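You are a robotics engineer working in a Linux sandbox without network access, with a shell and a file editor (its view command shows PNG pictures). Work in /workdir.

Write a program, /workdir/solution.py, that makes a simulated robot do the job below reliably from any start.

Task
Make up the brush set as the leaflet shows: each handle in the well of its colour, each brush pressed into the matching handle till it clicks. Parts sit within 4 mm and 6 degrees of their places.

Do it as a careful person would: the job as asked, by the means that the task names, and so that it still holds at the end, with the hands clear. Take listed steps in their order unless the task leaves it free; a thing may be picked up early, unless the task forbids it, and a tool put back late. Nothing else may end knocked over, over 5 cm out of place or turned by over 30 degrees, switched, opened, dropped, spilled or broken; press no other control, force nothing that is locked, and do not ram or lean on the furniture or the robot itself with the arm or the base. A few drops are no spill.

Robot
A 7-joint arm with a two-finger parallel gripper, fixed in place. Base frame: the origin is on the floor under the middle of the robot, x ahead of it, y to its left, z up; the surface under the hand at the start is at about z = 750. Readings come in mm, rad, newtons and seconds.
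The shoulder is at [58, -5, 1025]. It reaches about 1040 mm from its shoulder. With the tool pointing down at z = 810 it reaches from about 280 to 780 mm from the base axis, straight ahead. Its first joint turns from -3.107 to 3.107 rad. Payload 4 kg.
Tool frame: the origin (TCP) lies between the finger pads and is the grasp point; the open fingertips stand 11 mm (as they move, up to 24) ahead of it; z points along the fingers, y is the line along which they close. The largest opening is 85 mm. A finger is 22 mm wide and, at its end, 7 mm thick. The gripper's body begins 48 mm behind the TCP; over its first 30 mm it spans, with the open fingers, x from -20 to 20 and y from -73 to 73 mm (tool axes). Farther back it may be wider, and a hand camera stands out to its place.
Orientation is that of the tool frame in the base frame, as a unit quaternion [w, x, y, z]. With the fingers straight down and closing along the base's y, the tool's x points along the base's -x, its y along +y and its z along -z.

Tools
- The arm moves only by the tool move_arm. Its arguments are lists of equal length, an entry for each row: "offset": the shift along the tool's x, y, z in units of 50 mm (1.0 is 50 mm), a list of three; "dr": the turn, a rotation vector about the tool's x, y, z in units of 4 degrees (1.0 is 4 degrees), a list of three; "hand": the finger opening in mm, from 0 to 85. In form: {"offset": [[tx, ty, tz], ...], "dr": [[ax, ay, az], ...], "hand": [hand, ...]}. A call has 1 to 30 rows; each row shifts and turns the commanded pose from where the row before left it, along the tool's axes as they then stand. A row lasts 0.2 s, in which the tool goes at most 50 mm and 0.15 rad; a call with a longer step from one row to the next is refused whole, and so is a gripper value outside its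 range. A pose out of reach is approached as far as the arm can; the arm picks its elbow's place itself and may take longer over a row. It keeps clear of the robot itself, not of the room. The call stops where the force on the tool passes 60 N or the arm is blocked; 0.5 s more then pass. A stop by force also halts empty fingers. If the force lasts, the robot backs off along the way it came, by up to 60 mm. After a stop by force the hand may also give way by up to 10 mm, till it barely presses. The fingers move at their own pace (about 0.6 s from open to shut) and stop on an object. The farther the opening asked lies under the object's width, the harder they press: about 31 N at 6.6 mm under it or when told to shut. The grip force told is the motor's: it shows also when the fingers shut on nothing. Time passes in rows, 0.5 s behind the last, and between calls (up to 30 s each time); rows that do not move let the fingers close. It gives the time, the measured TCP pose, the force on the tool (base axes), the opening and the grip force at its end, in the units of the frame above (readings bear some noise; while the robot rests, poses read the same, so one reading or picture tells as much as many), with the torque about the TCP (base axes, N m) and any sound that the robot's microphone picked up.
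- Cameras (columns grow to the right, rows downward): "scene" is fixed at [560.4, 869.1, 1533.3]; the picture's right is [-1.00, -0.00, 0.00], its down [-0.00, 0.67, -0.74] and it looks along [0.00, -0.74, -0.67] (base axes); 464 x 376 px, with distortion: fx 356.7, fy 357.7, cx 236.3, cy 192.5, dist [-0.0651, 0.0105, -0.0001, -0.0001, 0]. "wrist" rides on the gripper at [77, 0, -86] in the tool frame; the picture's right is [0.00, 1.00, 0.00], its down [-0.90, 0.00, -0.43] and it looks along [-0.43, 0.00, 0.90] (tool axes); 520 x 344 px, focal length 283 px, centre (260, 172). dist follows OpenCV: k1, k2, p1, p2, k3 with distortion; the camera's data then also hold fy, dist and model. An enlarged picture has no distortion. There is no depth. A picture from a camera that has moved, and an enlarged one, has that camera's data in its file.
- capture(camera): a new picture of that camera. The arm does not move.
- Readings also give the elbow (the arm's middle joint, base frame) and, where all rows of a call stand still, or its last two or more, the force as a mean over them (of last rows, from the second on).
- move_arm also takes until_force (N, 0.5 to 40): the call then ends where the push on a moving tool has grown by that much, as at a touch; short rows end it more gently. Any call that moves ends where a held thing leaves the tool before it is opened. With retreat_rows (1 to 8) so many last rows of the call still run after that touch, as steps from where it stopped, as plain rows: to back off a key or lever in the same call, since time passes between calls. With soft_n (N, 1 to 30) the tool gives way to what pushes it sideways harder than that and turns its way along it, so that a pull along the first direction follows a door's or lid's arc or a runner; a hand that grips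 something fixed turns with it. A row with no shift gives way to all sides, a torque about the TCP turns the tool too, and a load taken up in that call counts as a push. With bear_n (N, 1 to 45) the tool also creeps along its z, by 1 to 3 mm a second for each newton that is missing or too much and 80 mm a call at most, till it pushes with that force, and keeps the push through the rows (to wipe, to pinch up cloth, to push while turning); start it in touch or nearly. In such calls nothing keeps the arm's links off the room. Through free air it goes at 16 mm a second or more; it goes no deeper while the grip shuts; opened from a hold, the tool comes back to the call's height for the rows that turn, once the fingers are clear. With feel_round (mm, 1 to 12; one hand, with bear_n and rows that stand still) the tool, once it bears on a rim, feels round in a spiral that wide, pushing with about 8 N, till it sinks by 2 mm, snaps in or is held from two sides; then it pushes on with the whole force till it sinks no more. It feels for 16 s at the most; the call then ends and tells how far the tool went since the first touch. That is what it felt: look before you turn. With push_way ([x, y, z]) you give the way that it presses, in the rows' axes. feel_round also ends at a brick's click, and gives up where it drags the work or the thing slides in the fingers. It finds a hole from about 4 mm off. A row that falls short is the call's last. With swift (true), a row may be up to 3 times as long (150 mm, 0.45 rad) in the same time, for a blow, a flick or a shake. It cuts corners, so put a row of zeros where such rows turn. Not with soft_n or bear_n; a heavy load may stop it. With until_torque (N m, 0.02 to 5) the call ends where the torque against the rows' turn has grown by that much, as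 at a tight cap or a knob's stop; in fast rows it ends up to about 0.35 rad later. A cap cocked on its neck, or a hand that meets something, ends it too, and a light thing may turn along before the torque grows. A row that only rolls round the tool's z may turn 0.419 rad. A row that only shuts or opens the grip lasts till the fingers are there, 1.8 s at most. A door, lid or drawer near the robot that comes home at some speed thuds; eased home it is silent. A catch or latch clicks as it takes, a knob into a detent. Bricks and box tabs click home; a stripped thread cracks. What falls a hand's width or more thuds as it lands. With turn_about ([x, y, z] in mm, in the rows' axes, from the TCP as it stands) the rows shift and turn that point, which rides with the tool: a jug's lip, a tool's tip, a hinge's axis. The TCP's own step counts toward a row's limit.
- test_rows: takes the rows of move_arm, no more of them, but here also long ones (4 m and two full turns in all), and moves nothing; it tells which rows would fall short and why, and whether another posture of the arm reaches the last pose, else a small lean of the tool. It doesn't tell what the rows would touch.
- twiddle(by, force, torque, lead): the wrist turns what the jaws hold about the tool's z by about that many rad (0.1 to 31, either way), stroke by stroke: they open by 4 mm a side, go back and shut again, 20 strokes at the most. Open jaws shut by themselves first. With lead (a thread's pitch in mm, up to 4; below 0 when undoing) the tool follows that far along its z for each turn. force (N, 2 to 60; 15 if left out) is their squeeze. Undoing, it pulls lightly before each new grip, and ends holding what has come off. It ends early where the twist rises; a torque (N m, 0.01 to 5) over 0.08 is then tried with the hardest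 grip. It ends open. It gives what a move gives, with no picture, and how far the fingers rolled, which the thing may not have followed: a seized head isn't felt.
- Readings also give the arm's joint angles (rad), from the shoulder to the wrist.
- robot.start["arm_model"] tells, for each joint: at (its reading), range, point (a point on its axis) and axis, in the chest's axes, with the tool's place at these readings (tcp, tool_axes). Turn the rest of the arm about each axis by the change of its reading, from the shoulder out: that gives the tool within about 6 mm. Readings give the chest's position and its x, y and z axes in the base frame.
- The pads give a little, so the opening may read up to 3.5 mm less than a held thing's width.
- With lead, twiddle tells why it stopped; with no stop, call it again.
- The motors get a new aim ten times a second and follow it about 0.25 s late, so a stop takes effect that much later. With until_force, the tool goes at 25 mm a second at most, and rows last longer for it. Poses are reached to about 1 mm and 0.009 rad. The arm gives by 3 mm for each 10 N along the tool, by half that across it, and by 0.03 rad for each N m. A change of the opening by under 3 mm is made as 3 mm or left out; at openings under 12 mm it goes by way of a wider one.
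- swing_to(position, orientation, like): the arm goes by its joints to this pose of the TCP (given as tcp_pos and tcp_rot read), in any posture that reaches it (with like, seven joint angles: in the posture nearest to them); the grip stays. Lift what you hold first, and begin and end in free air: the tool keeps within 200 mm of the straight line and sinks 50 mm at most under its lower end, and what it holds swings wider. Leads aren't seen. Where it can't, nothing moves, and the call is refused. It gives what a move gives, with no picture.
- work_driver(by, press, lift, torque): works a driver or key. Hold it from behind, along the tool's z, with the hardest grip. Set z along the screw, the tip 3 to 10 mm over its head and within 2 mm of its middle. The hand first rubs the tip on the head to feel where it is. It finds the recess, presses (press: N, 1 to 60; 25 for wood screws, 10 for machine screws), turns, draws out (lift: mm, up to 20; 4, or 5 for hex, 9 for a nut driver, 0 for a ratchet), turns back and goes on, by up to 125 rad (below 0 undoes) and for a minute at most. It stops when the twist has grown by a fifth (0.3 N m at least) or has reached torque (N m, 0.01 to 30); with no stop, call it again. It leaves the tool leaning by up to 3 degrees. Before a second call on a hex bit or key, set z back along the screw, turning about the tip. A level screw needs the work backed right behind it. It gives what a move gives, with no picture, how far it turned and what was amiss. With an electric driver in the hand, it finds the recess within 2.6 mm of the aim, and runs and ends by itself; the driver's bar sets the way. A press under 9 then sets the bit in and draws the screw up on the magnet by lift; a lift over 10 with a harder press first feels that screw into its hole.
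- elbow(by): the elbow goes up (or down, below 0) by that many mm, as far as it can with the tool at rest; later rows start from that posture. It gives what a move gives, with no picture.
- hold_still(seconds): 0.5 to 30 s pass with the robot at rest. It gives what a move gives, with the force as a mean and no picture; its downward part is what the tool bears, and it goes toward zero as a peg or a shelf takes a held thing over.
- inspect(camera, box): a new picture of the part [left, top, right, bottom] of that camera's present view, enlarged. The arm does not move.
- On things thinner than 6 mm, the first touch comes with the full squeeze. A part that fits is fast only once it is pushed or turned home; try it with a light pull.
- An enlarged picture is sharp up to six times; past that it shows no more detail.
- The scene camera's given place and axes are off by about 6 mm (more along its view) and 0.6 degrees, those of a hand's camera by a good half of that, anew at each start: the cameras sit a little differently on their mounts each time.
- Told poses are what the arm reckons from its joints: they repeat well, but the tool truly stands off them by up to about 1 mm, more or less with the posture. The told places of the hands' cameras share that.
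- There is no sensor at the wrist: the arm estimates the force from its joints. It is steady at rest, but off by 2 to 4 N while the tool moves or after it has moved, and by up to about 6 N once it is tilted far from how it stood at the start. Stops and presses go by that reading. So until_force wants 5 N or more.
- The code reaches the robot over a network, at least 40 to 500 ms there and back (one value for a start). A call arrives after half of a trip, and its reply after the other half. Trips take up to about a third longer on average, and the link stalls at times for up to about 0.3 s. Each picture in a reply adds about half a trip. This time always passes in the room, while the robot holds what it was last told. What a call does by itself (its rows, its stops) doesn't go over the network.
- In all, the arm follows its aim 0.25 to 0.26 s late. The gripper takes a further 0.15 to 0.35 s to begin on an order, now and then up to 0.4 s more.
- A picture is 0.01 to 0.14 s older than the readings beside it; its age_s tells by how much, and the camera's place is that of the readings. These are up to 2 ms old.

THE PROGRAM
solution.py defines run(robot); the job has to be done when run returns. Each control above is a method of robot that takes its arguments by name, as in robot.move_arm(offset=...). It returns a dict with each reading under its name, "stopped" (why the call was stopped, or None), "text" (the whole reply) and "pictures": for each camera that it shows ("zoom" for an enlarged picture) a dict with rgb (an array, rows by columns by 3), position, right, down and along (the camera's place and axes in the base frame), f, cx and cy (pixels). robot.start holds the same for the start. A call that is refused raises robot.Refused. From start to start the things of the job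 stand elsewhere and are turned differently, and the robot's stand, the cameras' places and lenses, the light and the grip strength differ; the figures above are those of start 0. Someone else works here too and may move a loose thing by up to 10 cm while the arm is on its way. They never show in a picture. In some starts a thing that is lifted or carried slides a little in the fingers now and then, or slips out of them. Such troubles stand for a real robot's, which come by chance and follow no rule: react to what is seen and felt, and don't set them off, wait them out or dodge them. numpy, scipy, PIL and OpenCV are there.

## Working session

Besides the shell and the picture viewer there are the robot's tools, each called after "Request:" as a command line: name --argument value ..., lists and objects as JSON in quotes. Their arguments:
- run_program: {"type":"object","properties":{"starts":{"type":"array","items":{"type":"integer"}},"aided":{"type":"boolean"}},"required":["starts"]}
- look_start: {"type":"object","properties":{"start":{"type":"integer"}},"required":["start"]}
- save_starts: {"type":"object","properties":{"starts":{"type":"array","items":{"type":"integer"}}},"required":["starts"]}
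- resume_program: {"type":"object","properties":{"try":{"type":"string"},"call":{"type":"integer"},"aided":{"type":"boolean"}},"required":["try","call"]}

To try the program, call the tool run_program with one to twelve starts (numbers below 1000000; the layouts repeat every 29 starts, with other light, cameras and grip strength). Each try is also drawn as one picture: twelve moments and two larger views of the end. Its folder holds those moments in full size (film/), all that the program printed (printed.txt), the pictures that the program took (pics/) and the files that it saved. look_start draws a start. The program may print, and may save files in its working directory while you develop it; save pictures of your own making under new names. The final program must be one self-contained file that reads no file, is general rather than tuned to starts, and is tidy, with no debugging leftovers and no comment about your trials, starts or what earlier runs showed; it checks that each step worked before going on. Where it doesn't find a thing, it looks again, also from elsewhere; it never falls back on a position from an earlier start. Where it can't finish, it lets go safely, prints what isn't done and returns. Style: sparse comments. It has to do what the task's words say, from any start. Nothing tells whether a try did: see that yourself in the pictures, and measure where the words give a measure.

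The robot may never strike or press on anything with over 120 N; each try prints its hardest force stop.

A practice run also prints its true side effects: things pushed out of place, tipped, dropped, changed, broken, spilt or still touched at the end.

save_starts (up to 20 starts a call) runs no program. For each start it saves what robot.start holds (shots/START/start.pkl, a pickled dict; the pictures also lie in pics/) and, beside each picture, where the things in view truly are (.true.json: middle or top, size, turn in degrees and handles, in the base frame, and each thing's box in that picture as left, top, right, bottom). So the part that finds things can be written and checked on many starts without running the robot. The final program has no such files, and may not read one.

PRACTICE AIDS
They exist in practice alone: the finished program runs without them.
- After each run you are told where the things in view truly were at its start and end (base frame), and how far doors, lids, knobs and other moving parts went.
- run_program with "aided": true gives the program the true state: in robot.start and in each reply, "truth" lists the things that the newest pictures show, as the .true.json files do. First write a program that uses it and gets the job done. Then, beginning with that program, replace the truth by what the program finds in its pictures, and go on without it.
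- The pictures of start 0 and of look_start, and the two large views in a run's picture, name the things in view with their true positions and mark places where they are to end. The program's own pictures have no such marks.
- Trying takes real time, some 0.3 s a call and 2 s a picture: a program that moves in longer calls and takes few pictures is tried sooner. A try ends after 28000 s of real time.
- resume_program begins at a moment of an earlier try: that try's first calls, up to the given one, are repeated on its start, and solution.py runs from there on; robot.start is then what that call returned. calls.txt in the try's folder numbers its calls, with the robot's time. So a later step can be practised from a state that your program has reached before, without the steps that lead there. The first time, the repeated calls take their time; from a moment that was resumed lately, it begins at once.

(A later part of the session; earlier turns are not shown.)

Request:
run_program --starts '[8,10,11,3,27,30,49,43,35,42,41,57]' --aided true

```text
start 8: the program ran to its end; ended at 804 s after 476 calls; force stops 0; side effects: none; picture: runs/017_start8/film.png
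truly, at the start (base frame, mm): red brush handle middle [481.0, 261.0, 797.0], turned 166.0 degrees; orange brush handle middle [501.0, 78.0, 797.0], turned 114.0 degrees; yellow brush handle middle [465.0, 172.0, 797.0], turned 16.0 degrees; green brush handle middle [598.0, 398.0, 797.0], turned 103.0 degrees; blue brush handle middle [678.0, 441.0, 785.0], turned -168.0 degrees; purple brush handle middle [625.0, 160.0, 797.0], turned 151.0 degrees; red tube brush middle [665.0, -138.0, 824.0], turned 0.0 degrees; orange tube brush middle [535.0, -202.0, 824.0], turned 0.0 degrees; yellow tube brush middle [600.0, -138.0, 824.0], turned 0.0 degrees; green tube brush middle [665.0, -202.0, 824.0], turned 0.0 degrees; blue tube brush middle [450.0, -24.0, 767.0], turned 169.0 degrees; purple tube brush middle [557.0, -22.0, 780.0], turned 132.0 degrees
truly, at the end (base frame, mm): red brush handle middle [738.0, 194.0, 803.0], turned 165.0 degrees; orange brush handle middle [738.0, 148.0, 803.0], turned -170.0 degrees; yellow brush handle middle [737.0, 102.0, 803.0], turned 17.0 degrees; green brush handle middle [737.0, 56.0, 803.0], turned 104.0 degrees; blue brush handle middle [737.0, 10.0, 803.0], turned 163.0 degrees; purple brush handle middle [738.0, -34.0, 803.0], turned 171.0 degrees; red tube brush middle [738.0, 194.0, 885.0], turned 0.0 degrees; orange tube brush middle [738.0, 148.0, 885.0], turned 45.0 degrees; yellow tube brush middle [737.0, 102.0, 885.0], turned 5.0 degrees; green tube brush middle [737.0, 56.0, 885.0], turned 11.0 degrees; blue tube brush middle [737.0, 10.0, 885.0], turned -130.0 degrees; purple tube brush middle [738.0, -34.0, 885.0], turned -99.0 degrees; brush set kit board middle [635.0, 80.0, 764.0], turned -90.0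 degrees; white brush stand middle [730.0, 80.0, 778.0], turned -90.0 degrees
The brush set is made up.

start 10: the program ran to its end; ended at 709 s after 488 calls; force stops 0; side effects: none; picture: runs/017_start10/film.png
truly, at the start (base frame, mm): red brush handle middle [467.0, 376.0, 797.0], turned -21.0 degrees; orange brush handle middle [665.0, 287.0, 797.0], turned 19.0 degrees; yellow brush handle middle [606.0, 546.0, 785.0], turned -165.0 degrees; green brush handle middle [557.0, 131.0, 797.0], turned 91.0 degrees; blue brush handle middle [556.0, 254.0, 797.0], turned 15.0 degrees; purple brush handle middle [510.0, 329.0, 797.0], turned -140.0 degrees; red tube brush middle [665.0, -38.0, 824.0], turned 0.0 degrees; orange tube brush middle [535.0, -102.0, 824.0], turned 0.0 degrees; yellow tube brush middle [600.0, -38.0, 824.0], turned 0.0 degrees; green tube brush middle [665.0, -102.0, 824.0], turned 0.0 degrees; blue tube brush middle [629.0, 110.0, 777.0], turned 36.0 degrees; purple tube brush middle [749.0, -20.0, 780.0], turned -3.0 degrees; brush set kit board middle [635.0, 180.0, 764.0], turned -90.0 degrees; white brush stand middle [730.0, 180.0, 778.0], turned -90.0 degrees
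truly, at the end (base frame, mm): red brush handle middle [738.0, 295.0, 803.0], turned -20.0 degrees; orange brush handle middle [738.0, 249.0, 803.0], turned 90.0 degrees; yellow brush handle middle [737.0, 202.0, 803.0], turned 173.0 degrees; green brush handle middle [737.0, 157.0, 803.0], turned 92.0 degrees; blue brush handle middle [737.0, 110.0, 803.0], turned 15.0 degrees; purple brush handle middle [739.0, 65.0, 803.0], turned -130.0 degrees; red tube brush middle [738.0, 295.0, 885.0], turned -44.0 degrees; orange tube brush middle [738.0, 249.0, 885.0], turned 5.0 degrees; yellow tube brush middle [737.0, 202.0, 885.0], turned 8.0 degrees; green tube brush middle [737.0, 157.0, 885.0], turned 11.0 degrees; blue tube brush middle [737.0, 110.0, 885.0], turned -173.0 degrees; purple tube brush middle [739.0, 65.0, 885.0], turned -67.0 degrees; brush set kit board middle [635.0, 180.0, 764.0], turned -90.0 degrees; white brush stand middle [730.0, 180.0, 778.0], turned -90.0 degrees
Looking again: no way to take the purple brush
The brush set is made up.

start 11: the program ran to its end; ended at 733 s after 521 calls; force stops 0; side effects: none; picture: runs/017_start11/film.png
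truly, at the start (base frame, mm): red brush handle middle [584.0, -5.0, 797.0], turned 131.0 degrees; orange brush handle middle [475.0, 329.0, 797.0], turned -168.0 degrees; yellow brush handle middle [463.0, 149.0, 797.0], turned 154.0 degrees; green brush handle middle [597.0, 239.0, 797.0], turned 76.0 degrees; blue brush handle middle [723.0, 273.0, 797.0], turned -147.0 degrees; purple brush handle middle [504.0, 401.0, 797.0], turned -59.0 degrees; red tube brush middle [665.0, -138.0, 824.0], turned 0.0 degrees; orange tube brush middle [535.0, -202.0, 824.0], turned 0.0 degrees; yellow tube brush middle [600.0, -138.0, 824.0], turned 0.0 degrees; green tube brush middle [665.0, -202.0, 824.0], turned 0.0 degrees; blue tube brush middle [555.0, -289.0, 765.0], turned -166.0 degrees; purple tube brush middle [492.0, -6.0, 780.0], turned -61.0 degrees; brush set kit board middle [635.0, 80.0, 764.0], turned -90.0 degrees; white brush stand middle [730.0, 80.0, 778.0], turned -90.0 degrees
truly, at the end (base frame, mm): red brush handle middle [738.0, 195.0, 803.0], turned 130.0 degrees; orange brush handle middle [737.0, 148.0, 803.0], turned -99.0 degrees; yellow brush handle middle [737.0, 102.0, 803.0], turned 161.0 degrees; green brush handle middle [737.0, 57.0, 803.0], turned 77.0 degrees; blue brush handle middle [737.0, 10.0, 803.0], turned -149.0 degrees; purple brush handle middle [738.0, -36.0, 803.0], turned -50.0 degrees; red tube brush middle [738.0, 195.0, 885.0], turned 0.0 degrees; orange tube brush middle [737.0, 148.0, 885.0], turned 61.0 degrees; yellow tube brush middle [737.0, 102.0, 885.0], turned 1.0 degrees; green tube brush middle [737.0, 57.0, 885.0], turned 10.0 degrees; blue tube brush middle [737.0, 10.0, 885.0], turned -100.0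 degrees; purple tube brush middle [738.0, -36.0, 885.0], turned -67.0 degrees; brush set kit board middle [635.0, 80.0, 764.0], turned -90.0 degrees; white brush stand middle [730.0, 80.0, 778.0], turned -90.0 degrees
Looking again: the purple brush has moved
The brush set is made up.

start 3: the program ran to its end; ended at 590 s after 444 calls; force stops 0; side effects: none; picture: runs/017_start3/film.png
truly, at the start (base frame, mm): red brush handle middle [655.0, 522.0, 785.0], turned 45.0 degrees; orange brush handle middle [438.0, 354.0, 785.0], turned -131.0 degrees; yellow brush handle middle [561.0, 205.0, 797.0], turned -77.0 degrees; green brush handle middle [665.0, 93.0, 797.0], turned -24.0 degrees; blue brush handle middle [517.0, 502.0, 797.0], turned 156.0 degrees; purple brush handle middle [479.0, 501.0, 797.0], turned -85.0 degrees; red tube brush middle [665.0, -38.0, 824.0], turned 0.0 degrees; orange tube brush middle [535.0, -102.0, 824.0], turned 0.0 degrees; yellow tube brush middle [600.0, -38.0, 824.0], turned 0.0 degrees; green tube brush middle [665.0, -102.0, 824.0], turned 0.0 degrees; blue tube brush middle [654.0, -187.0, 767.0], turned -154.0 degrees; purple tube brush middle [522.0, 43.0, 780.0], turned -61.0 degrees; brush set kit board middle [635.0, 180.0, 764.0], turned -90.0 degrees; white brush stand middle [730.0, 180.0, 778.0], turned -90.0 degrees
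truly, at the end (base frame, mm): red brush handle middle [737.0, 294.0, 803.0], turned 45.0 degrees; orange brush handle middle [738.0, 249.0, 803.0], turned -116.0 degrees; yellow brush handle middle [738.0, 203.0, 803.0], turned -77.0 degrees; green brush handle middle [738.0, 156.0, 803.0], turned -11.0 degrees; blue brush handle middle [737.0, 110.0, 803.0], turned -169.0 degrees; purple brush handle middle [738.0, 64.0, 803.0], turned -60.0 degrees; red tube brush middle [737.0, 294.0, 885.0], turned -49.0 degrees; orange tube brush middle [738.0, 249.0, 885.0], turned 5.0 degrees; yellow tube brush middle [738.0, 203.0, 885.0], turned 4.0 degrees; green tube brush middle [738.0, 156.0, 885.0], turned 10.0 degrees; blue tube brush middle [737.0, 110.0, 885.0], turned -125.0 degrees; purple tube brush middle [738.0, 64.0, 885.0], turned -65.0 degrees; brush set kit board middle [635.0, 180.0, 764.0], turned -90.0 degrees; white brush stand middle [730.0, 180.0, 778.0], turned -90.0 degrees
The brush set is made up.

start 27: the program ran to its end; ended at 580 s after 448 calls; force stops 0; side effects: none; picture: runs/017_start27/film.png
truly, at the start (base frame, mm): red brush handle middle [574.0, 425.0, 785.0], turned -43.0 degrees; orange brush handle middle [514.0, 153.0, 797.0], turned 78.0 degrees; yellow brush handle middle [738.0, 346.0, 797.0], turned -116.0 degrees; green brush handle middle [514.0, 14.0, 797.0], turned 58.0 degrees; blue brush handle middle [655.0, -14.0, 797.0], turned -42.0 degrees; purple brush handle middle [523.0, 421.0, 785.0], turned -31.0 degrees; red tube brush middle [665.0, -138.0, 824.0], turned 0.0 degrees; orange tube brush middle [535.0, -202.0, 824.0], turned 0.0 degrees; yellow tube brush middle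 [600.0, -138.0, 824.0], turned 0.0 degrees; green tube brush middle [665.0, -202.0, 824.0], turned 0.0 degrees; blue tube brush middle [625.0, -291.0, 764.0], turned -110.0 degrees; purple tube brush middle [494.0, -59.0, 779.0], turned 112.0 degrees; brush set kit board middle [635.0, 80.0, 764.0], turned -90.0 degrees; white brush stand middle [730.0, 80.0, 778.0], turned -90.0 degrees
truly, at the end (base frame, mm): red brush handle middle [738.0, 195.0, 803.0], turned -69.0 degrees; orange brush handle middle [739.0, 150.0, 803.0], turned 79.0 degrees; yellow brush handle middle [737.0, 102.0, 803.0], turned -101.0 degrees; green brush handle middle [738.0, 56.0, 803.0], turned 57.0 degrees; blue brush handle middle [737.0, 11.0, 803.0], turned -26.0 degrees; purple brush handle middle [738.0, -35.0, 803.0], turned -15.0 degrees; red tube brush middle [738.0, 195.0, 885.0], turned 0.0 degrees; orange tube brush middle [739.0, 150.0, 885.0], turned 50.0 degrees; yellow tube brush middle [737.0, 102.0, 885.0], turned 1.0 degrees; green tube brush middle [738.0, 56.0, 885.0], turned 10.0 degrees; blue tube brush middle [737.0, 11.0, 885.0], turned -164.0 degrees; purple tube brush middle [738.0, -35.0, 885.0], turned -103.0 degrees; brush set kit board middle [635.0, 80.0, 764.0], turned -90.0 degrees; white brush stand middle [730.0, 80.0, 778.0], turned -90.0 degrees
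The brush set is made up.

start 30: the program ran to its end; ended at 614 s after 465 calls; force stops 0; side effects: none; picture: runs/017_start30/film.png
truly, at the start (base frame, mm): red brush handle middle [662.0, 142.0, 797.0], turned 62.0 degrees; orange brush handle middle [743.0, 256.0, 797.0], turned -114.0 degrees; yellow brush handle middle [706.0, 377.0, 797.0], turned -144.0 degrees; green brush handle middle [448.0, 43.0, 785.0], turned 40.0 degrees; blue brush handle middle [539.0, 93.0, 797.0], turned 45.0 degrees; purple brush handle middle [495.0, 59.0, 797.0], turned -68.0 degrees; red tube brush middle [665.0, -138.0, 824.0], turned 0.0 degrees; orange tube brush middle [535.0, -202.0, 824.0], turned 0.0 degrees; yellow tube brush middle [600.0, -138.0, 824.0], turned 0.0 degrees; green tube brush middle [665.0, -202.0, 824.0], turned 0.0 degrees; blue tube brush middle [525.0, 183.0, 777.0], turned -45.0 degrees; purple tube brush middle [724.0, -184.0, 780.0], turned 25.0 degrees; brush set kit board middle [635.0, 80.0, 764.0], turned -90.0 degrees; white brush stand middle [730.0, 80.0, 778.0], turned -90.0 degrees
truly, at the end (base frame, mm): red brush handle middle [738.0, 195.0, 803.0], turned 63.0 degrees; orange brush handle middle [737.0, 148.0, 803.0], turned -49.0 degrees; yellow brush handle middle [737.0, 102.0, 803.0], turned -137.0 degrees; green brush handle middle [738.0, 56.0, 803.0], turned 41.0 degrees; blue brush handle middle [737.0, 11.0, 803.0], turned 45.0 degrees; purple brush handle middle [737.0, -35.0, 803.0], turned -54.0 degrees; red tube brush middle [738.0, 195.0, 885.0], turned 0.0 degrees; orange tube brush middle [737.0, 148.0, 885.0], turned 50.0 degrees; yellow tube brush middle [737.0,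 102.0, 885.0], turned 1.0 degrees; green tube brush middle [738.0, 56.0, 885.0], turned 11.0 degrees; blue tube brush middle [737.0, 11.0, 885.0], turned -69.0 degrees; purple tube brush middle [737.0, -35.0, 885.0], turned -160.0 degrees; brush set kit board middle [635.0, 80.0, 764.0], turned -90.0 degrees; white brush stand middle [730.0, 80.0, 778.0], turned -90.0 degrees
The brush set is made up.

start 49: the program ran to its end; ended at 646 s after 487 calls; force stops 0; side effects: none; picture: runs/017_start49/film.png
truly, at the start (base frame, mm): red brush handle middle [727.0, 446.0, 759.0], turned 174.0 degrees; orange brush handle middle [757.0, 304.0, 797.0], turned 81.0 degrees; yellow brush handle middle [543.0, 98.0, 797.0], turned 34.0 degrees; green brush handle middle [506.0, 399.0, 797.0], turned 13.0 degrees; blue brush handle middle [540.0, 60.0, 797.0], turned -54.0 degrees; purple brush handle middle [565.0, 439.0, 785.0], turned -175.0 degrees; red tube brush middle [665.0, -138.0, 824.0], turned 0.0 degrees; orange tube brush middle [536.0, -207.0, 825.0], turned 0.0 degrees; yellow tube brush middle [600.0, -138.0, 824.0], turned 0.0 degrees; green tube brush middle [665.0, -202.0, 824.0], turned 0.0 degrees; blue tube brush middle [528.0, -74.0, 777.0], turned 65.0 degrees; purple tube brush middle [550.0, -179.0, 795.0], turned 64.0 degrees; brush set kit board middle [635.0, 80.0, 764.0], turned -90.0 degrees; white brush stand middle [730.0, 80.0, 778.0], turned -90.0 degrees
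truly, at the end (base frame, mm): red brush handle middle [737.0, 195.0, 803.0], turned 30.0 degrees; orange brush handle middle [738.0, 149.0, 803.0], turned 140.0 degrees; yellow brush handle middle [737.0, 103.0, 803.0], turned 175.0 degrees; green brush handle middle [737.0, 56.0, 803.0], turned 16.0 degrees; blue brush handle middle [738.0, 10.0, 803.0], turned -52.0 degrees; purple brush handle middle [738.0, -36.0, 803.0], turned 170.0 degrees; red tube brush middle [737.0, 195.0, 885.0], turned 0.0 degrees; orange tube brush middle [738.0, 149.0, 885.0], turned 125.0 degrees; yellow tube brush middle [737.0, 103.0, 885.0], turned 5.0 degrees; green tube brush middle [737.0, 56.0, 885.0], turned -5.0 degrees; blue tube brush middle [738.0, 10.0, 885.0], turned -77.0 degrees; purple tube brush middle [738.0, -36.0, 885.0], turned -135.0 degrees; brush set kit board middle [635.0, 80.0, 764.0], turned -90.0 degrees; white brush stand middle [730.0, 80.0, 778.0], turned -90.0 degrees
The brush set is made up.

start 43: the program ran to its end; ended at 652 s after 454 calls; force stops 0; side effects: none; picture: runs/017_start43/film.png
truly, at the start (base frame, mm): red brush handle middle [659.0, 262.0, 797.0], turned 36.0 degrees; orange brush handle middle [471.0, 279.0, 797.0], turned -78.0 degrees; yellow brush handle middle [555.0, 439.0, 782.0], turned 177.0 degrees; green brush handle middle [629.0, 215.0, 797.0], turned 35.0 degrees; blue brush handle middle [714.0, 272.0, 797.0], turned -26.0 degrees; purple brush handle middle [502.0, 425.0, 785.0], turned 94.0 degrees; red tube brush middle [665.0, -138.0, 824.0], turned 0.0 degrees; orange tube brush middle [535.0, -202.0, 824.0], turned 0.0 degrees; yellow tube brush middle [600.0,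 -138.0, 824.0], turned 0.0 degrees; green tube brush middle [665.0, -202.0, 824.0], turned 0.0 degrees; blue tube brush middle [635.0, -31.0, 777.0], turned 76.0 degrees; purple tube brush middle [507.0, -259.0, 778.0], turned -29.0 degrees
truly, at the end (base frame, mm): red brush handle middle [738.0, 195.0, 803.0], turned 37.0 degrees; orange brush handle middle [738.0, 148.0, 803.0], turned 21.0 degrees; yellow brush handle middle [737.0, 102.0, 803.0], turned 114.0 degrees; green brush handle middle [737.0, 56.0, 803.0], turned 59.0 degrees; blue brush handle middle [737.0, 10.0, 803.0], turned -26.0 degrees; purple brush handle middle [739.0, -34.0, 803.0], turned 109.0 degrees; red tube brush middle [738.0, 195.0, 885.0], turned 0.0 degrees; orange tube brush middle [738.0, 148.0, 885.0], turned 50.0 degrees; yellow tube brush middle [737.0, 102.0, 885.0], turned 0.0 degrees; green tube brush middle [737.0, 56.0, 885.0], turned 5.0 degrees; blue tube brush middle [737.0, 10.0, 885.0], turned -135.0 degrees; purple tube brush middle [739.0, -34.0, 885.0], turned 170.0 degrees; brush set kit board middle [635.0, 80.0, 764.0], turned -90.0 degrees; white brush stand middle [730.0, 80.0, 778.0], turned -90.0 degrees
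The brush set is made up.

start 35: the program ran to its end; ended at 704 s after 510 calls; force stops 0; side effects: none; picture: runs/017_start35/film.png
truly, at the start (base frame, mm): red brush handle middle [442.0, -516.0, 797.0], turned -9.0 degrees; orange brush handle middle [606.0, -425.0, 759.0], turned 178.0 degrees; yellow brush handle middle [609.0, -618.0, 797.0], turned -73.0 degrees; green brush handle middle [470.0, -442.0, 785.0], turned 81.0 degrees; blue brush handle middle [421.0, -632.0, 797.0], turned -53.0 degrees; purple brush handle middle [372.0, -445.0, 785.0], turned -65.0 degrees; red tube brush middle [62.0, -665.0, 824.0], turned -90.0 degrees; orange tube brush middle [-2.0, -535.0, 824.0], turned -90.0 degrees; yellow tube brush middle [62.0, -600.0, 824.0], turned -90.0 degrees; green tube brush middle [-2.0, -665.0, 824.0], turned -90.0 degrees; blue tube brush middle [100.0, -500.0, 776.0], turned -147.0 degrees; purple tube brush middle [201.0, -516.0, 780.0], turned -27.0 degrees; brush set kit board middle [280.0, -635.0, 764.0], turned 180.0 degrees
truly, at the end (base frame, mm): red brush handle middle [394.0, -737.0, 803.0], turned 21.0 degrees; orange brush handle middle [349.0, -738.0, 803.0], turned -21.0 degrees; yellow brush handle middle [302.0, -737.0, 803.0], turned -48.0 degrees; green brush handle middle [256.0, -737.0, 803.0], turned 69.0 degrees; blue brush handle middle [210.0, -737.0, 803.0], turned -52.0 degrees; purple brush handle middle [164.0, -738.0, 803.0], turned -69.0 degrees; red tube brush middle [394.0, -737.0, 885.0], turned -60.0 degrees; orange tube brush middle [349.0, -738.0, 885.0], turned -70.0 degrees; yellow tube brush middle [302.0, -737.0, 885.0], turned -91.0 degrees; green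 tube brush middle [256.0, -737.0, 885.0], turned -86.0 degrees; blue tube brush middle [210.0, -737.0, 885.0], turned 162.0 degrees; purple tube brush middle [164.0, -738.0, 885.0], turned 147.0 degrees; brush set kit board middle [280.0, -635.0, 764.0], turned 180.0 degrees
The brush set is made up.

start 42: the program ran to its end; ended at 1242 s after 903 calls; force stops 0; side effects: none; picture: runs/017_start42/film.png
truly, at the start (base frame, mm): red brush handle middle [592.0, 312.0, 797.0], turned -94.0 degrees; orange brush handle middle [761.0, 417.0, 797.0], turned 154.0 degrees; yellow brush handle middle [613.0, 163.0, 797.0], turned -99.0 degrees; green brush handle middle [663.0, 263.0, 797.0], turned 70.0 degrees; blue brush handle middle [658.0, 210.0, 797.0], turned 94.0 degrees; purple brush handle middle [593.0, 480.0, 785.0], turned -148.0 degrees; red tube brush middle [715.0, -88.0, 824.0], turned 0.0 degrees; orange tube brush middle [585.0, -152.0, 824.0], turned 0.0 degrees; yellow tube brush middle [650.0, -88.0, 824.0], turned 0.0 degrees; green tube brush middle [715.0, -152.0, 824.0], turned 0.0 degrees; blue tube brush middle [572.0, -32.0, 776.0], turned 96.0 degrees; purple tube brush middle [760.0, -220.0, 768.0], turned -78.0 degrees
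truly, at the end (base frame, mm): red brush handle middle [788.0, 245.0, 803.0], turned -83.0 degrees; orange brush handle middle [788.0, 199.0, 803.0], turned 172.0 degrees; yellow brush handle middle [789.0, 153.0, 803.0], turned -97.0 degrees; green brush handle middle [787.0, 106.0, 803.0], turned 46.0 degrees; blue brush handle middle [788.0, 61.0, 803.0], turned 91.0 degrees; purple brush handle middle [787.0, 14.0, 803.0], turned -168.0 degrees; red tube brush middle [788.0, 245.0, 885.0], turned 15.0 degrees; orange tube brush middle [788.0, 199.0, 885.0], turned 25.0 degrees; yellow tube brush middle [755.0, 65.0, 804.0], turned -60.0 degrees; green tube brush middle [787.0, 106.0, 885.0], turned 1.0 degrees; blue tube brush middle [788.0, 61.0, 885.0], turned -110.0 degrees; purple tube brush middle [787.0, 14.0, 885.0], turned 118.0 degrees; brush set kit board middle [685.0, 130.0, 764.0], turned -90.0 degrees; white brush stand middle [780.0, 130.0, 778.0], turned -90.0 degrees
Looking again: stopped in row 11: the held thing left the tool; the commanded pose is now the measured one
Looking again: no way to take the yellow brush
Looking again: the yellow brush is not in sight
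Looking again: no way to take the yellow brush
Looking again: no way to take the yellow brush
Looking again: no way to take the yellow brush
Looking again: no way to take the yellow brush
Looking again: no way to take the yellow brush
Looking again: stopped in row 1: the held thing left the tool; the commanded pose is now the measured one
Not in place: yellow brush

start 41: the program ran to its end; ended at 745 s after 540 calls; force stops 0; side effects: none; picture: runs/017_start41/film.png
truly, at the start (base frame, mm): red brush handle middle [640.0, 11.0, 797.0], turned -170.0 degrees; orange brush handle middle [505.0, 258.0, 797.0], turned 1.0 degrees; yellow brush handle middle [470.0, 347.0, 797.0], turned 65.0 degrees; green brush handle middle [497.0, -10.0, 797.0], turned -19.0 degrees; blue brush handle middle [466.0, 292.0, 797.0], turned -139.0 degrees; purple brush handle middle [551.0, 230.0, 797.0], turned -116.0 degrees; red tube brush middle [665.0, -138.0, 824.0], turned 0.0 degrees; orange tube brush middle [535.0, -202.0, 824.0], turned 0.0 degrees; yellow tube brush middle [600.0, -138.0, 824.0], turned 0.0 degrees; green tube brush middle [665.0, -202.0, 824.0], turned 0.0 degrees; blue tube brush middle [773.0, -338.0, 765.0], turned 146.0 degrees; purple tube brush middle [520.0, -303.0, 768.0], turned -80.0 degrees
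truly, at the end (base frame, mm): red brush handle middle [737.0, 194.0, 803.0], turned -170.0 degrees; orange brush handle middle [737.0, 148.0, 803.0], turned 81.0 degrees; yellow brush handle middle [738.0, 102.0, 803.0], turned 65.0 degrees; green brush handle middle [737.0, 57.0, 803.0], turned -17.0 degrees; blue brush handle middle [738.0, 10.0, 803.0], turned -129.0 degrees; purple brush handle middle [737.0, -36.0, 803.0], turned -115.0 degrees; red tube brush middle [737.0, 194.0, 885.0], turned 0.0 degrees; orange tube brush middle [737.0, 148.0, 885.0], turned 50.0 degrees; yellow tube brush middle [738.0, 102.0, 885.0], turned 0.0 degrees; green tube brush middle [737.0, 57.0, 885.0], turned 10.0 degrees; blue tube brush middle [738.0, 10.0, 885.0], turned 110.0 degrees; purple tube brush middle [737.0, -36.0, 885.0], turned 46.0 degrees; brush set kit board middle [635.0, 80.0, 764.0], turned -90.0 degrees; white brush stand middle [730.0, 80.0, 778.0], turned -90.0 degrees
Looking again: the fingers missed the blue brush
The brush set is made up.

start 57: the program ran to its end; ended at 696 s after 495 calls; force stops 0; side effects: none; picture: runs/017_start57/film.png
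truly, at the start (base frame, mm): red brush handle middle [483.0, 88.0, 797.0], turned -121.0 degrees; orange brush handle middle [713.0, 490.0, 782.0], turned -151.0 degrees; yellow brush handle middle [537.0, 489.0, 782.0], turned 96.0 degrees; green brush handle middle [514.0, 15.0, 797.0], turned -20.0 degrees; blue brush handle middle [482.0, 408.0, 797.0], turned 110.0 degrees; purple brush handle middle [537.0, 147.0, 797.0], turned 36.0 degrees; red tube brush middle [665.0, -88.0, 824.0], turned 0.0 degrees; orange tube brush middle [535.0, -152.0, 824.0], turned 0.0 degrees; yellow tube brush middle [600.0, -88.0, 824.0], turned 0.0 degrees; green tube brush middle [665.0, -152.0, 824.0], turned 0.0 degrees; blue tube brush middle [675.0, -241.0, 765.0], turned -27.0 degrees; purple tube brush middle [598.0, -3.0, 780.0], turned 67.0 degrees
truly, at the end (base frame, mm): red brush handle middle [737.0, 245.0, 803.0], turned -120.0 degrees; orange brush handle middle [737.0, 198.0, 803.0], turned 170.0 degrees; yellow brush handle middle [737.0, 152.0, 803.0], turned 46.0 degrees; green brush handle middle [737.0, 106.0, 803.0], turned 11.0 degrees; blue brush handle middle [738.0, 60.0, 803.0], turned 110.0 degrees; purple brush handle middle [738.0, 14.0, 803.0], turned 46.0 degrees; red tube brush middle [737.0, 245.0, 885.0], turned 0.0 degrees; orange tube brush middle [737.0, 198.0, 885.0], turned 45.0 degrees; yellow tube brush middle [737.0, 152.0, 885.0], turned 0.0 degrees; green tube brush middle [737.0, 106.0, 885.0], turned 10.0 degrees; blue tube brush middle [739.0, 60.0, 885.0], turned -104.0 degrees; purple tube brush middle [738.0, 14.0, 885.0], turned -155.0 degrees; brush set kit board middle [635.0, 130.0, 764.0], turned -90.0 degrees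; white brush stand middle [730.0, 130.0, 778.0], turned -90.0 degrees
The brush set is made up.
```

```bash
cd /workdir; python3 dev/summ.py 017 | cut -c1-150 | grep -v confirm | head -90; grep "survey\|TROUBLE\|thud" runs/017_start42/log.txt | sed -n 2,8p | cut -c1-250
```

```text
== 017_start10 examines 12 picks 12 noway 1 fmax 3.9 tilt 0  708.9 cpu 89.61
    230.3 neighbour blue brush 13.51 0.95 err [ 1.8  0.5 -2. ] tilt 92/90
    392.8 neighbour purple brush 19.28 0.79 err [ 3.9  3.2 -1.3] tilt 92/90
    573.5 TROUBLE no way to take the purple brush
    650.6 weakplan purple brush -8.1
== 017_start11 examines 14 picks 13 noway 0 fmax 3.2 tilt 0  732.6 cpu 91.06
    396.5 neighbour purple brush 15.27 0.63 err [-3.7 -2.2 -1.2] tilt 92/90
    396.5 TROUBLE the purple brush has moved
== 017_start27 examines 12 picks 12 noway 0 fmax 1.4 tilt 0  579.9 cpu 78.39
    114.3 aligned [ 0.8 -0.9  4.7] [0.    0.005 1.   ]
    orange brush  375.5 held 0.49 [ 0.4 -0.1 0.6] 0.89 0.89 err [ 0.8 -0.2 -0.4] tilt 0/0
== 017_start3 examines 12 picks 12 noway 0 fmax 7.0 tilt 0  589.6 cpu 76.58
== 017_start30 examines 13 picks 13 noway 0 fmax 3.2 tilt 0  613.9 cpu 83.07
    203.1 neighbour blue brush 14.33 0.87 err [1.7 4.3 0.6] tilt 96/90
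    312.6 neighbour purple brush 15.82 0.84 err [ 1.2 -1.3 -1.1] tilt 90/90
== 017_start35 examines 14 picks 14 noway 3 fmax 21.1 tilt 0  704.2 cpu 96.99
    40.2   reply None ['out of reach, approached as far as the arm can: row 1 (row 1: joint 4 at its end (1 is at the shoulder); short
    249.1 aligned [1.2 0.3 6. ] [-0.002 -0.002  1.   ]
== 017_start41 examines 14 picks 14 noway 4 fmax 4.4 tilt 0  744.5 cpu 91.1
    530.3 TROUBLE the fingers missed the blue brush
== 017_start42 examines 13 picks 13 noway 6 fmax 3.7 tilt 0 1241.7 cpu 209.62
    439.3 TROUBLE stopped in row 11: the held thing left the tool; the commanded pose is now the measured one
     523.8 survey 20 [('
    523.8 TROUBLE no way to take the yellow brush
     616.3 survey 20 [('
    616.3 TROUBLE the yellow brush is not in sight
    663.8 TROUBLE no way to take the yellow brush
    716.2 TROUBLE no way to take the yellow brush
     806.5 survey 20 [('
    806.5 TROUBLE no way to take the yellow brush
    859.3 TROUBLE no way to take the yellow brush
     950.5 survey 20 [('
    950.5 TROUBLE no way to take the yellow brush
    green brush 1039.2 held 0.46 [-0.5 0.7 -0.3] 0.91 0.9 err [ 1.6 0.3 -1.1] tilt 1/1
    blue brush 1082.9 held 0.54 [-3.1 -0.1 5.2] 0.9 0.86 err [ 0. 0.2 -1.3] tilt 3/1
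    1132.2   reply None ['heard: thud'] [578. 234. 825.] [ 2.4 -0.3  0.3]
    1132.8 TROUBLE stopped in row 1: the held thing left the tool; the commanded pose is now the measured one
== 017_start43 examines 12 picks 12 noway 0 fmax 4.2 tilt 0  652.3 cpu 73.43
== 017_start49 examines 14 picks 13 noway 0 fmax 2.5 tilt 0  646.4 cpu 83.9
    108.5 weakplan red handle -2.2
    orange brush  436.2 held 0.46 [-0.5 0.2 2.1] 0.88 0.87 err [ 0.7 0. -0.8] tilt 1/1
    479.8 aligned [-1.2 -0.9  5.6] [-0.001 -0.     1.   ]
    612.2 MISS purple brush 0.6
== 017_start57 examines 14 picks 14 noway 0 fmax 2.9 tilt 0  696.3 cpu 93.75
    182.9 neighbour purple brush 13.78 0.93 err [ 1.3  0.8 -2.3] tilt 91/90
== 017_start8 examines 13 picks 13 noway 0 fmax 3.4 tilt 0  804.0 cpu 76.88
 439.3 TROUBLE stopped in row 11: the held thing left the tool; the commanded pose is now the measured one
 523.8 survey 20 [('green brush', [-64.0, -283.0, 13.0], [-0.0, 0.0, 1.0]), ('blue brush', [-148.0, -156.0, 27.0], [-1.0, -0.1, -0.0]), ('purple brush', [-26.0, -291.0, 19.0], [0.2, -1.0, -0.0]), ('yellow brush', [-77.0, -96.0, 53.0], [0.9, 0.5, -0.0
 523.8 TROUBLE no way to take the yellow brush
 616.3 survey 20 [('green brush', [-64.0, -283.0, 13.0], [-0.0, 0.0, 1.0]), ('blue brush', [-148.0, -156.0, 27.0], [-1.0, -0.1, -0.0]), ('purple brush', [-26.0, -291.0, 20.0], [0.2, -1.0, -0.0])]
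 616.3 TROUBLE the yellow brush is not in sight
 663.8 survey 11 [('blue brush', [-147.0, -156.0, 27.0], [-1.0, -0.1, -0.0]), ('green brush', [-63.0, -282.0, 14.0], [-0.0, 0.0, 1.0]), ('purple brush', [-30.0, -292.0, 26.0], [0.2, -1.0, -0.1]), ('yellow brush', [-77.0, -95.0, 53.0], [0.9, 0.5, -0.0
 663.8 TROUBLE no way to take the yellow brush
```

View /workdir/runs/017_start42/film.png

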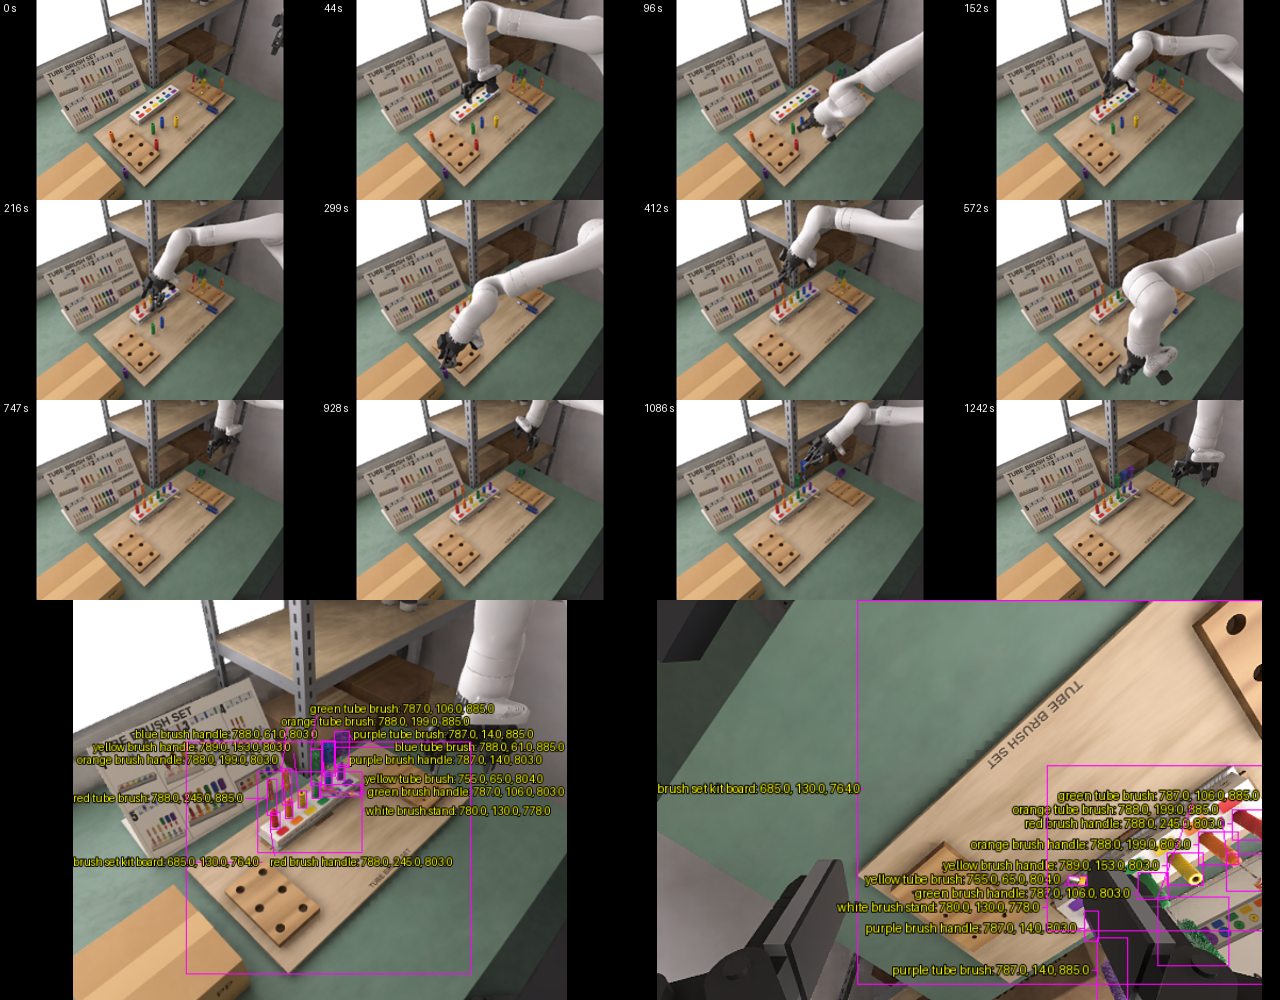

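```bash
cd /workdir; F="s/the force on the tool changed by as much as was asked; the commanded pose now lies on the row's line, as far along as the tool got/FORCE/"; awk '$1>505 && $1<640' runs/017_start41/log.txt | sed "$F" | cut -c1-200;  awk '$1>518 && $1<534' runs/017_start41/sync.txt; echo; awk '$1>1095 && $1<1215' runs/017_start42/log.txt | sed "$F"| cut -c1-200; echo; awk '$1>560 && $1<700' runs/017_start10/log.txt | sed "$F"| cut -c1-200
```

```text
 511.1 no way [ 738. -262. 1624.] -330.57
 511.1 no way [ 727. -278. 1583.] -316.3
 511.1 no way [ 732. -270. 1632.] -357.78
 519.7 examine blue brush 0.95 4.0 err [ 0.8  0.7 -0.1] tilt 90/90
 524.9 plan blue brush 2.3 [70.  0. 19.] [-1.  0. -0.] 46.0
 530.3 TROUBLE the fingers missed the blue brush
 534.7 no way [599. 380. 990.] 40.63
 584.1 survey 11 [('purple brush', [-269.0, -392.0, 20.0], [1.0, 0.2, -0.0]), ('blue brush', [-118.0, -494.0, 19.0], [0.9, 0.4, -0.0])]
 605.1 examine blue brush 0.92 5.64 err [ 0.8  0.6 -0.2] tilt 91/90
 609.8 plan blue brush 3.9 [ 97.   0. -10.] [-0.97  0.    0.26] 46.0
 627.7   reply stopped in row 3: FORCE [] [535.  93. 793.] [-0.6  0.5  1. ]
 639.8 examine blue brush 0.91 8.35 err [-0.3  1.1  0.4] tilt 90/90
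 519.7 [ 775. -324.  855.] [-1.  -0.3 -0.6] [-0.002  0.006 -0.003] [-0.19  1.15  0.7   0.7  -0.61  1.09 -1.58] 
 522.7 [ 775. -324.  855.] [-1.  -0.2 -0.4] [-0.002  0.006 -0.003] [-0.19  1.15  0.7   0.7  -0.61  1.09 -1.58] 
 524.9 [ 774. -326.  830.] [-1.2  0.3 -0.7] [-0.004  0.005  0.   ] [-0.2   1.16  0.67  0.75 -0.63  1.02 -1.52] 
 526.0 [ 775. -326.  831.] [-1.6  0.1 -0.8] [-0.004  0.005  0.   ] [-0.2   1.17  0.67  0.74 -0.63  1.02 -1.52] 
 528.6 [ 775. -326.  783.] [-1.6 -0.8 -0.5] [-0.004  0.005  0.   ] [-0.2   1.22  0.65  0.78 -0.64  0.94 -1.51] 
 530.3 [ 775. -326.  783.] [-1.7 -1.1  0.1] [-0.     0.     0.002] [-0.2   1.22  0.65  0.79 -0.65  0.93 -1.5 ] 
 531.6 [ 775. -326.  783.] [-1.7 -1.1  0.1] [-0.     0.     0.002] [-0.2   1.22  0.65  0.79 -0.65  0.93 -1.5 ] 
 532.9 [ 775. -326.  827.] [-2.  -1.  -0.7] [ 0.     0.    -0.001] [-0.2   1.17  0.66  0.76 -0.62  1.01 -1.52] 

1095.2 pushed 13.3 [-2.3  0.7  3.2] False
1098.1   reply stopped in row 11: FORCE ['heard: snap'] [782.  50. 926.] [-2.2 -1.8  2.9]
1098.1 press 1.6 [-2.2 -1.8  2.9] True 18
1112.0 examine purple brush 0.95 10.28 err [ 0.5  0.6 -0.7] tilt 90/90
1117.0 plan purple brush 3.8 [-97.   0. -10.] [0.97 0.   0.26] 52.0
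1132.2   reply None ['heard: thud'] [578. 234. 825.] [ 2.4 -0.3  0.3]
1132.8   reply stopped in row 1: the held thing left the tool; the commanded pose is now the measured one [] [574. 237. 826.] [2.  0.  0.4]
1132.8 TROUBLE stopped in row 1: the held thing left the tool; the commanded pose is now the measured one
1172.5 survey 11 [('purple brush', [-183.0, -10.0, 30.0], [-0.5, 0.9, -0.0]), ('yellow brush', [-77.0, -96.0, 53.0], [0.9, 0.5, -0.0])]
1190.6 examine purple brush 0.94 1.06 err [ 0.1  0.2 -0.6] tilt 90/90
1194.9 plan purple brush 4.7 [45.  0. 94.] [-0.5   0.   -0.87] 52.0
1208.7 held 0.64 [ 0.7  0.2 -0.1] 0.92 0.93 err [1.6 2.1 0.2] tilt 2/0
1208.7 socket [-0.1  0.2 -0.1] 0.89 err [ 0.5 -0.2  0.1] tilt 0/0
1212.1 aligned [-0.5 -0.1  4.8] [0.002 0.003 1.   ]
1214.1 pushed 12.8 [-0.1 -0.1  4.1] False

 564.4 aligned [-0.4  0.3  4.8] [0.003 0.005 1.   ]
 566.5 pushed 13.1 [-0.7 -1.3  3.7] False
 569.1   reply stopped in row 10: FORCE ['heard: snap'] [730. 100. 916.] [-1.1 -0.4  3.9]
 569.1 press 1.5 [-1.1 -0.4  3.9] True 18
 573.5 TROUBLE no way to take the purple brush
 627.8 survey 11 [('purple brush', [78.0, -203.0, 4.0], [-0.9, 0.3, 0.3])]
 645.3 examine purple brush 0.94 26.07 err [ 1.   0.2 -1.2] tilt 90/90
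 650.6 plan purple brush -8.1 [61.  0. 59.] [-0.87  0.   -0.5 ] 45.0
 665.1 held 0.64 [-1.2  0.9 -0.7] 0.82 0.78 err [ 0.5  0.7 -0.4] tilt 1/2
 665.1 socket [ 0.6 -0.2  0.1] 0.85 err [-0.6 -1.3  0.3] tilt 0/0
 671.3 aligned [-0.3  0.1  4.3] [-0.002  0.001  1.   ]
 673.4 pushed 13.4 [-1.2 -0.2  1.1] False
 676.1   reply stopped in row 10: FORCE ['heard: snap'] [732.  46. 904.] [-0.8 -0.7  3.6]
 676.1 press 1.5 [-0.8 -0.7  3.6] True 18
 690.5 confirm red brush 0.81 [ 1.1  1.2 -0.1] [-0.015 -0.008  1.   ] err [-0.1  0.6 -0.4] tilt 1/0
 690.5 confirm orange brush 0.8 [ 0.5  0.5 -0.4] [-0.007 -0.003  1.   ] err [-0.1  0.2 -0.7] tilt 0/0
 690.5 confirm yellow brush 0.73 [ 0.7  0.1 -0.8] [-0.009 -0.002  1.   ] err [ 0.9  0.9 -1.1] tilt 1/0
 690.5 confirm green brush 0.71 [ 1.1  0.1 -0.6] [-0.013  0.     1.   ] err [ 1.1 -0.  -0.9] tilt 1/0
 690.5 confirm blue brush 0.81 [ 0.6 -0.9 -0.2] [-0.01   0.008  1.   ] err [ 0.8  0.5 -0.5] tilt 1/0
 690.5 confirm purple brush 0.79 [1.2 0.7 0.7] [-0.012 -0.002  1.   ] err [-0.7  0.5  0.4] tilt 1/0
```

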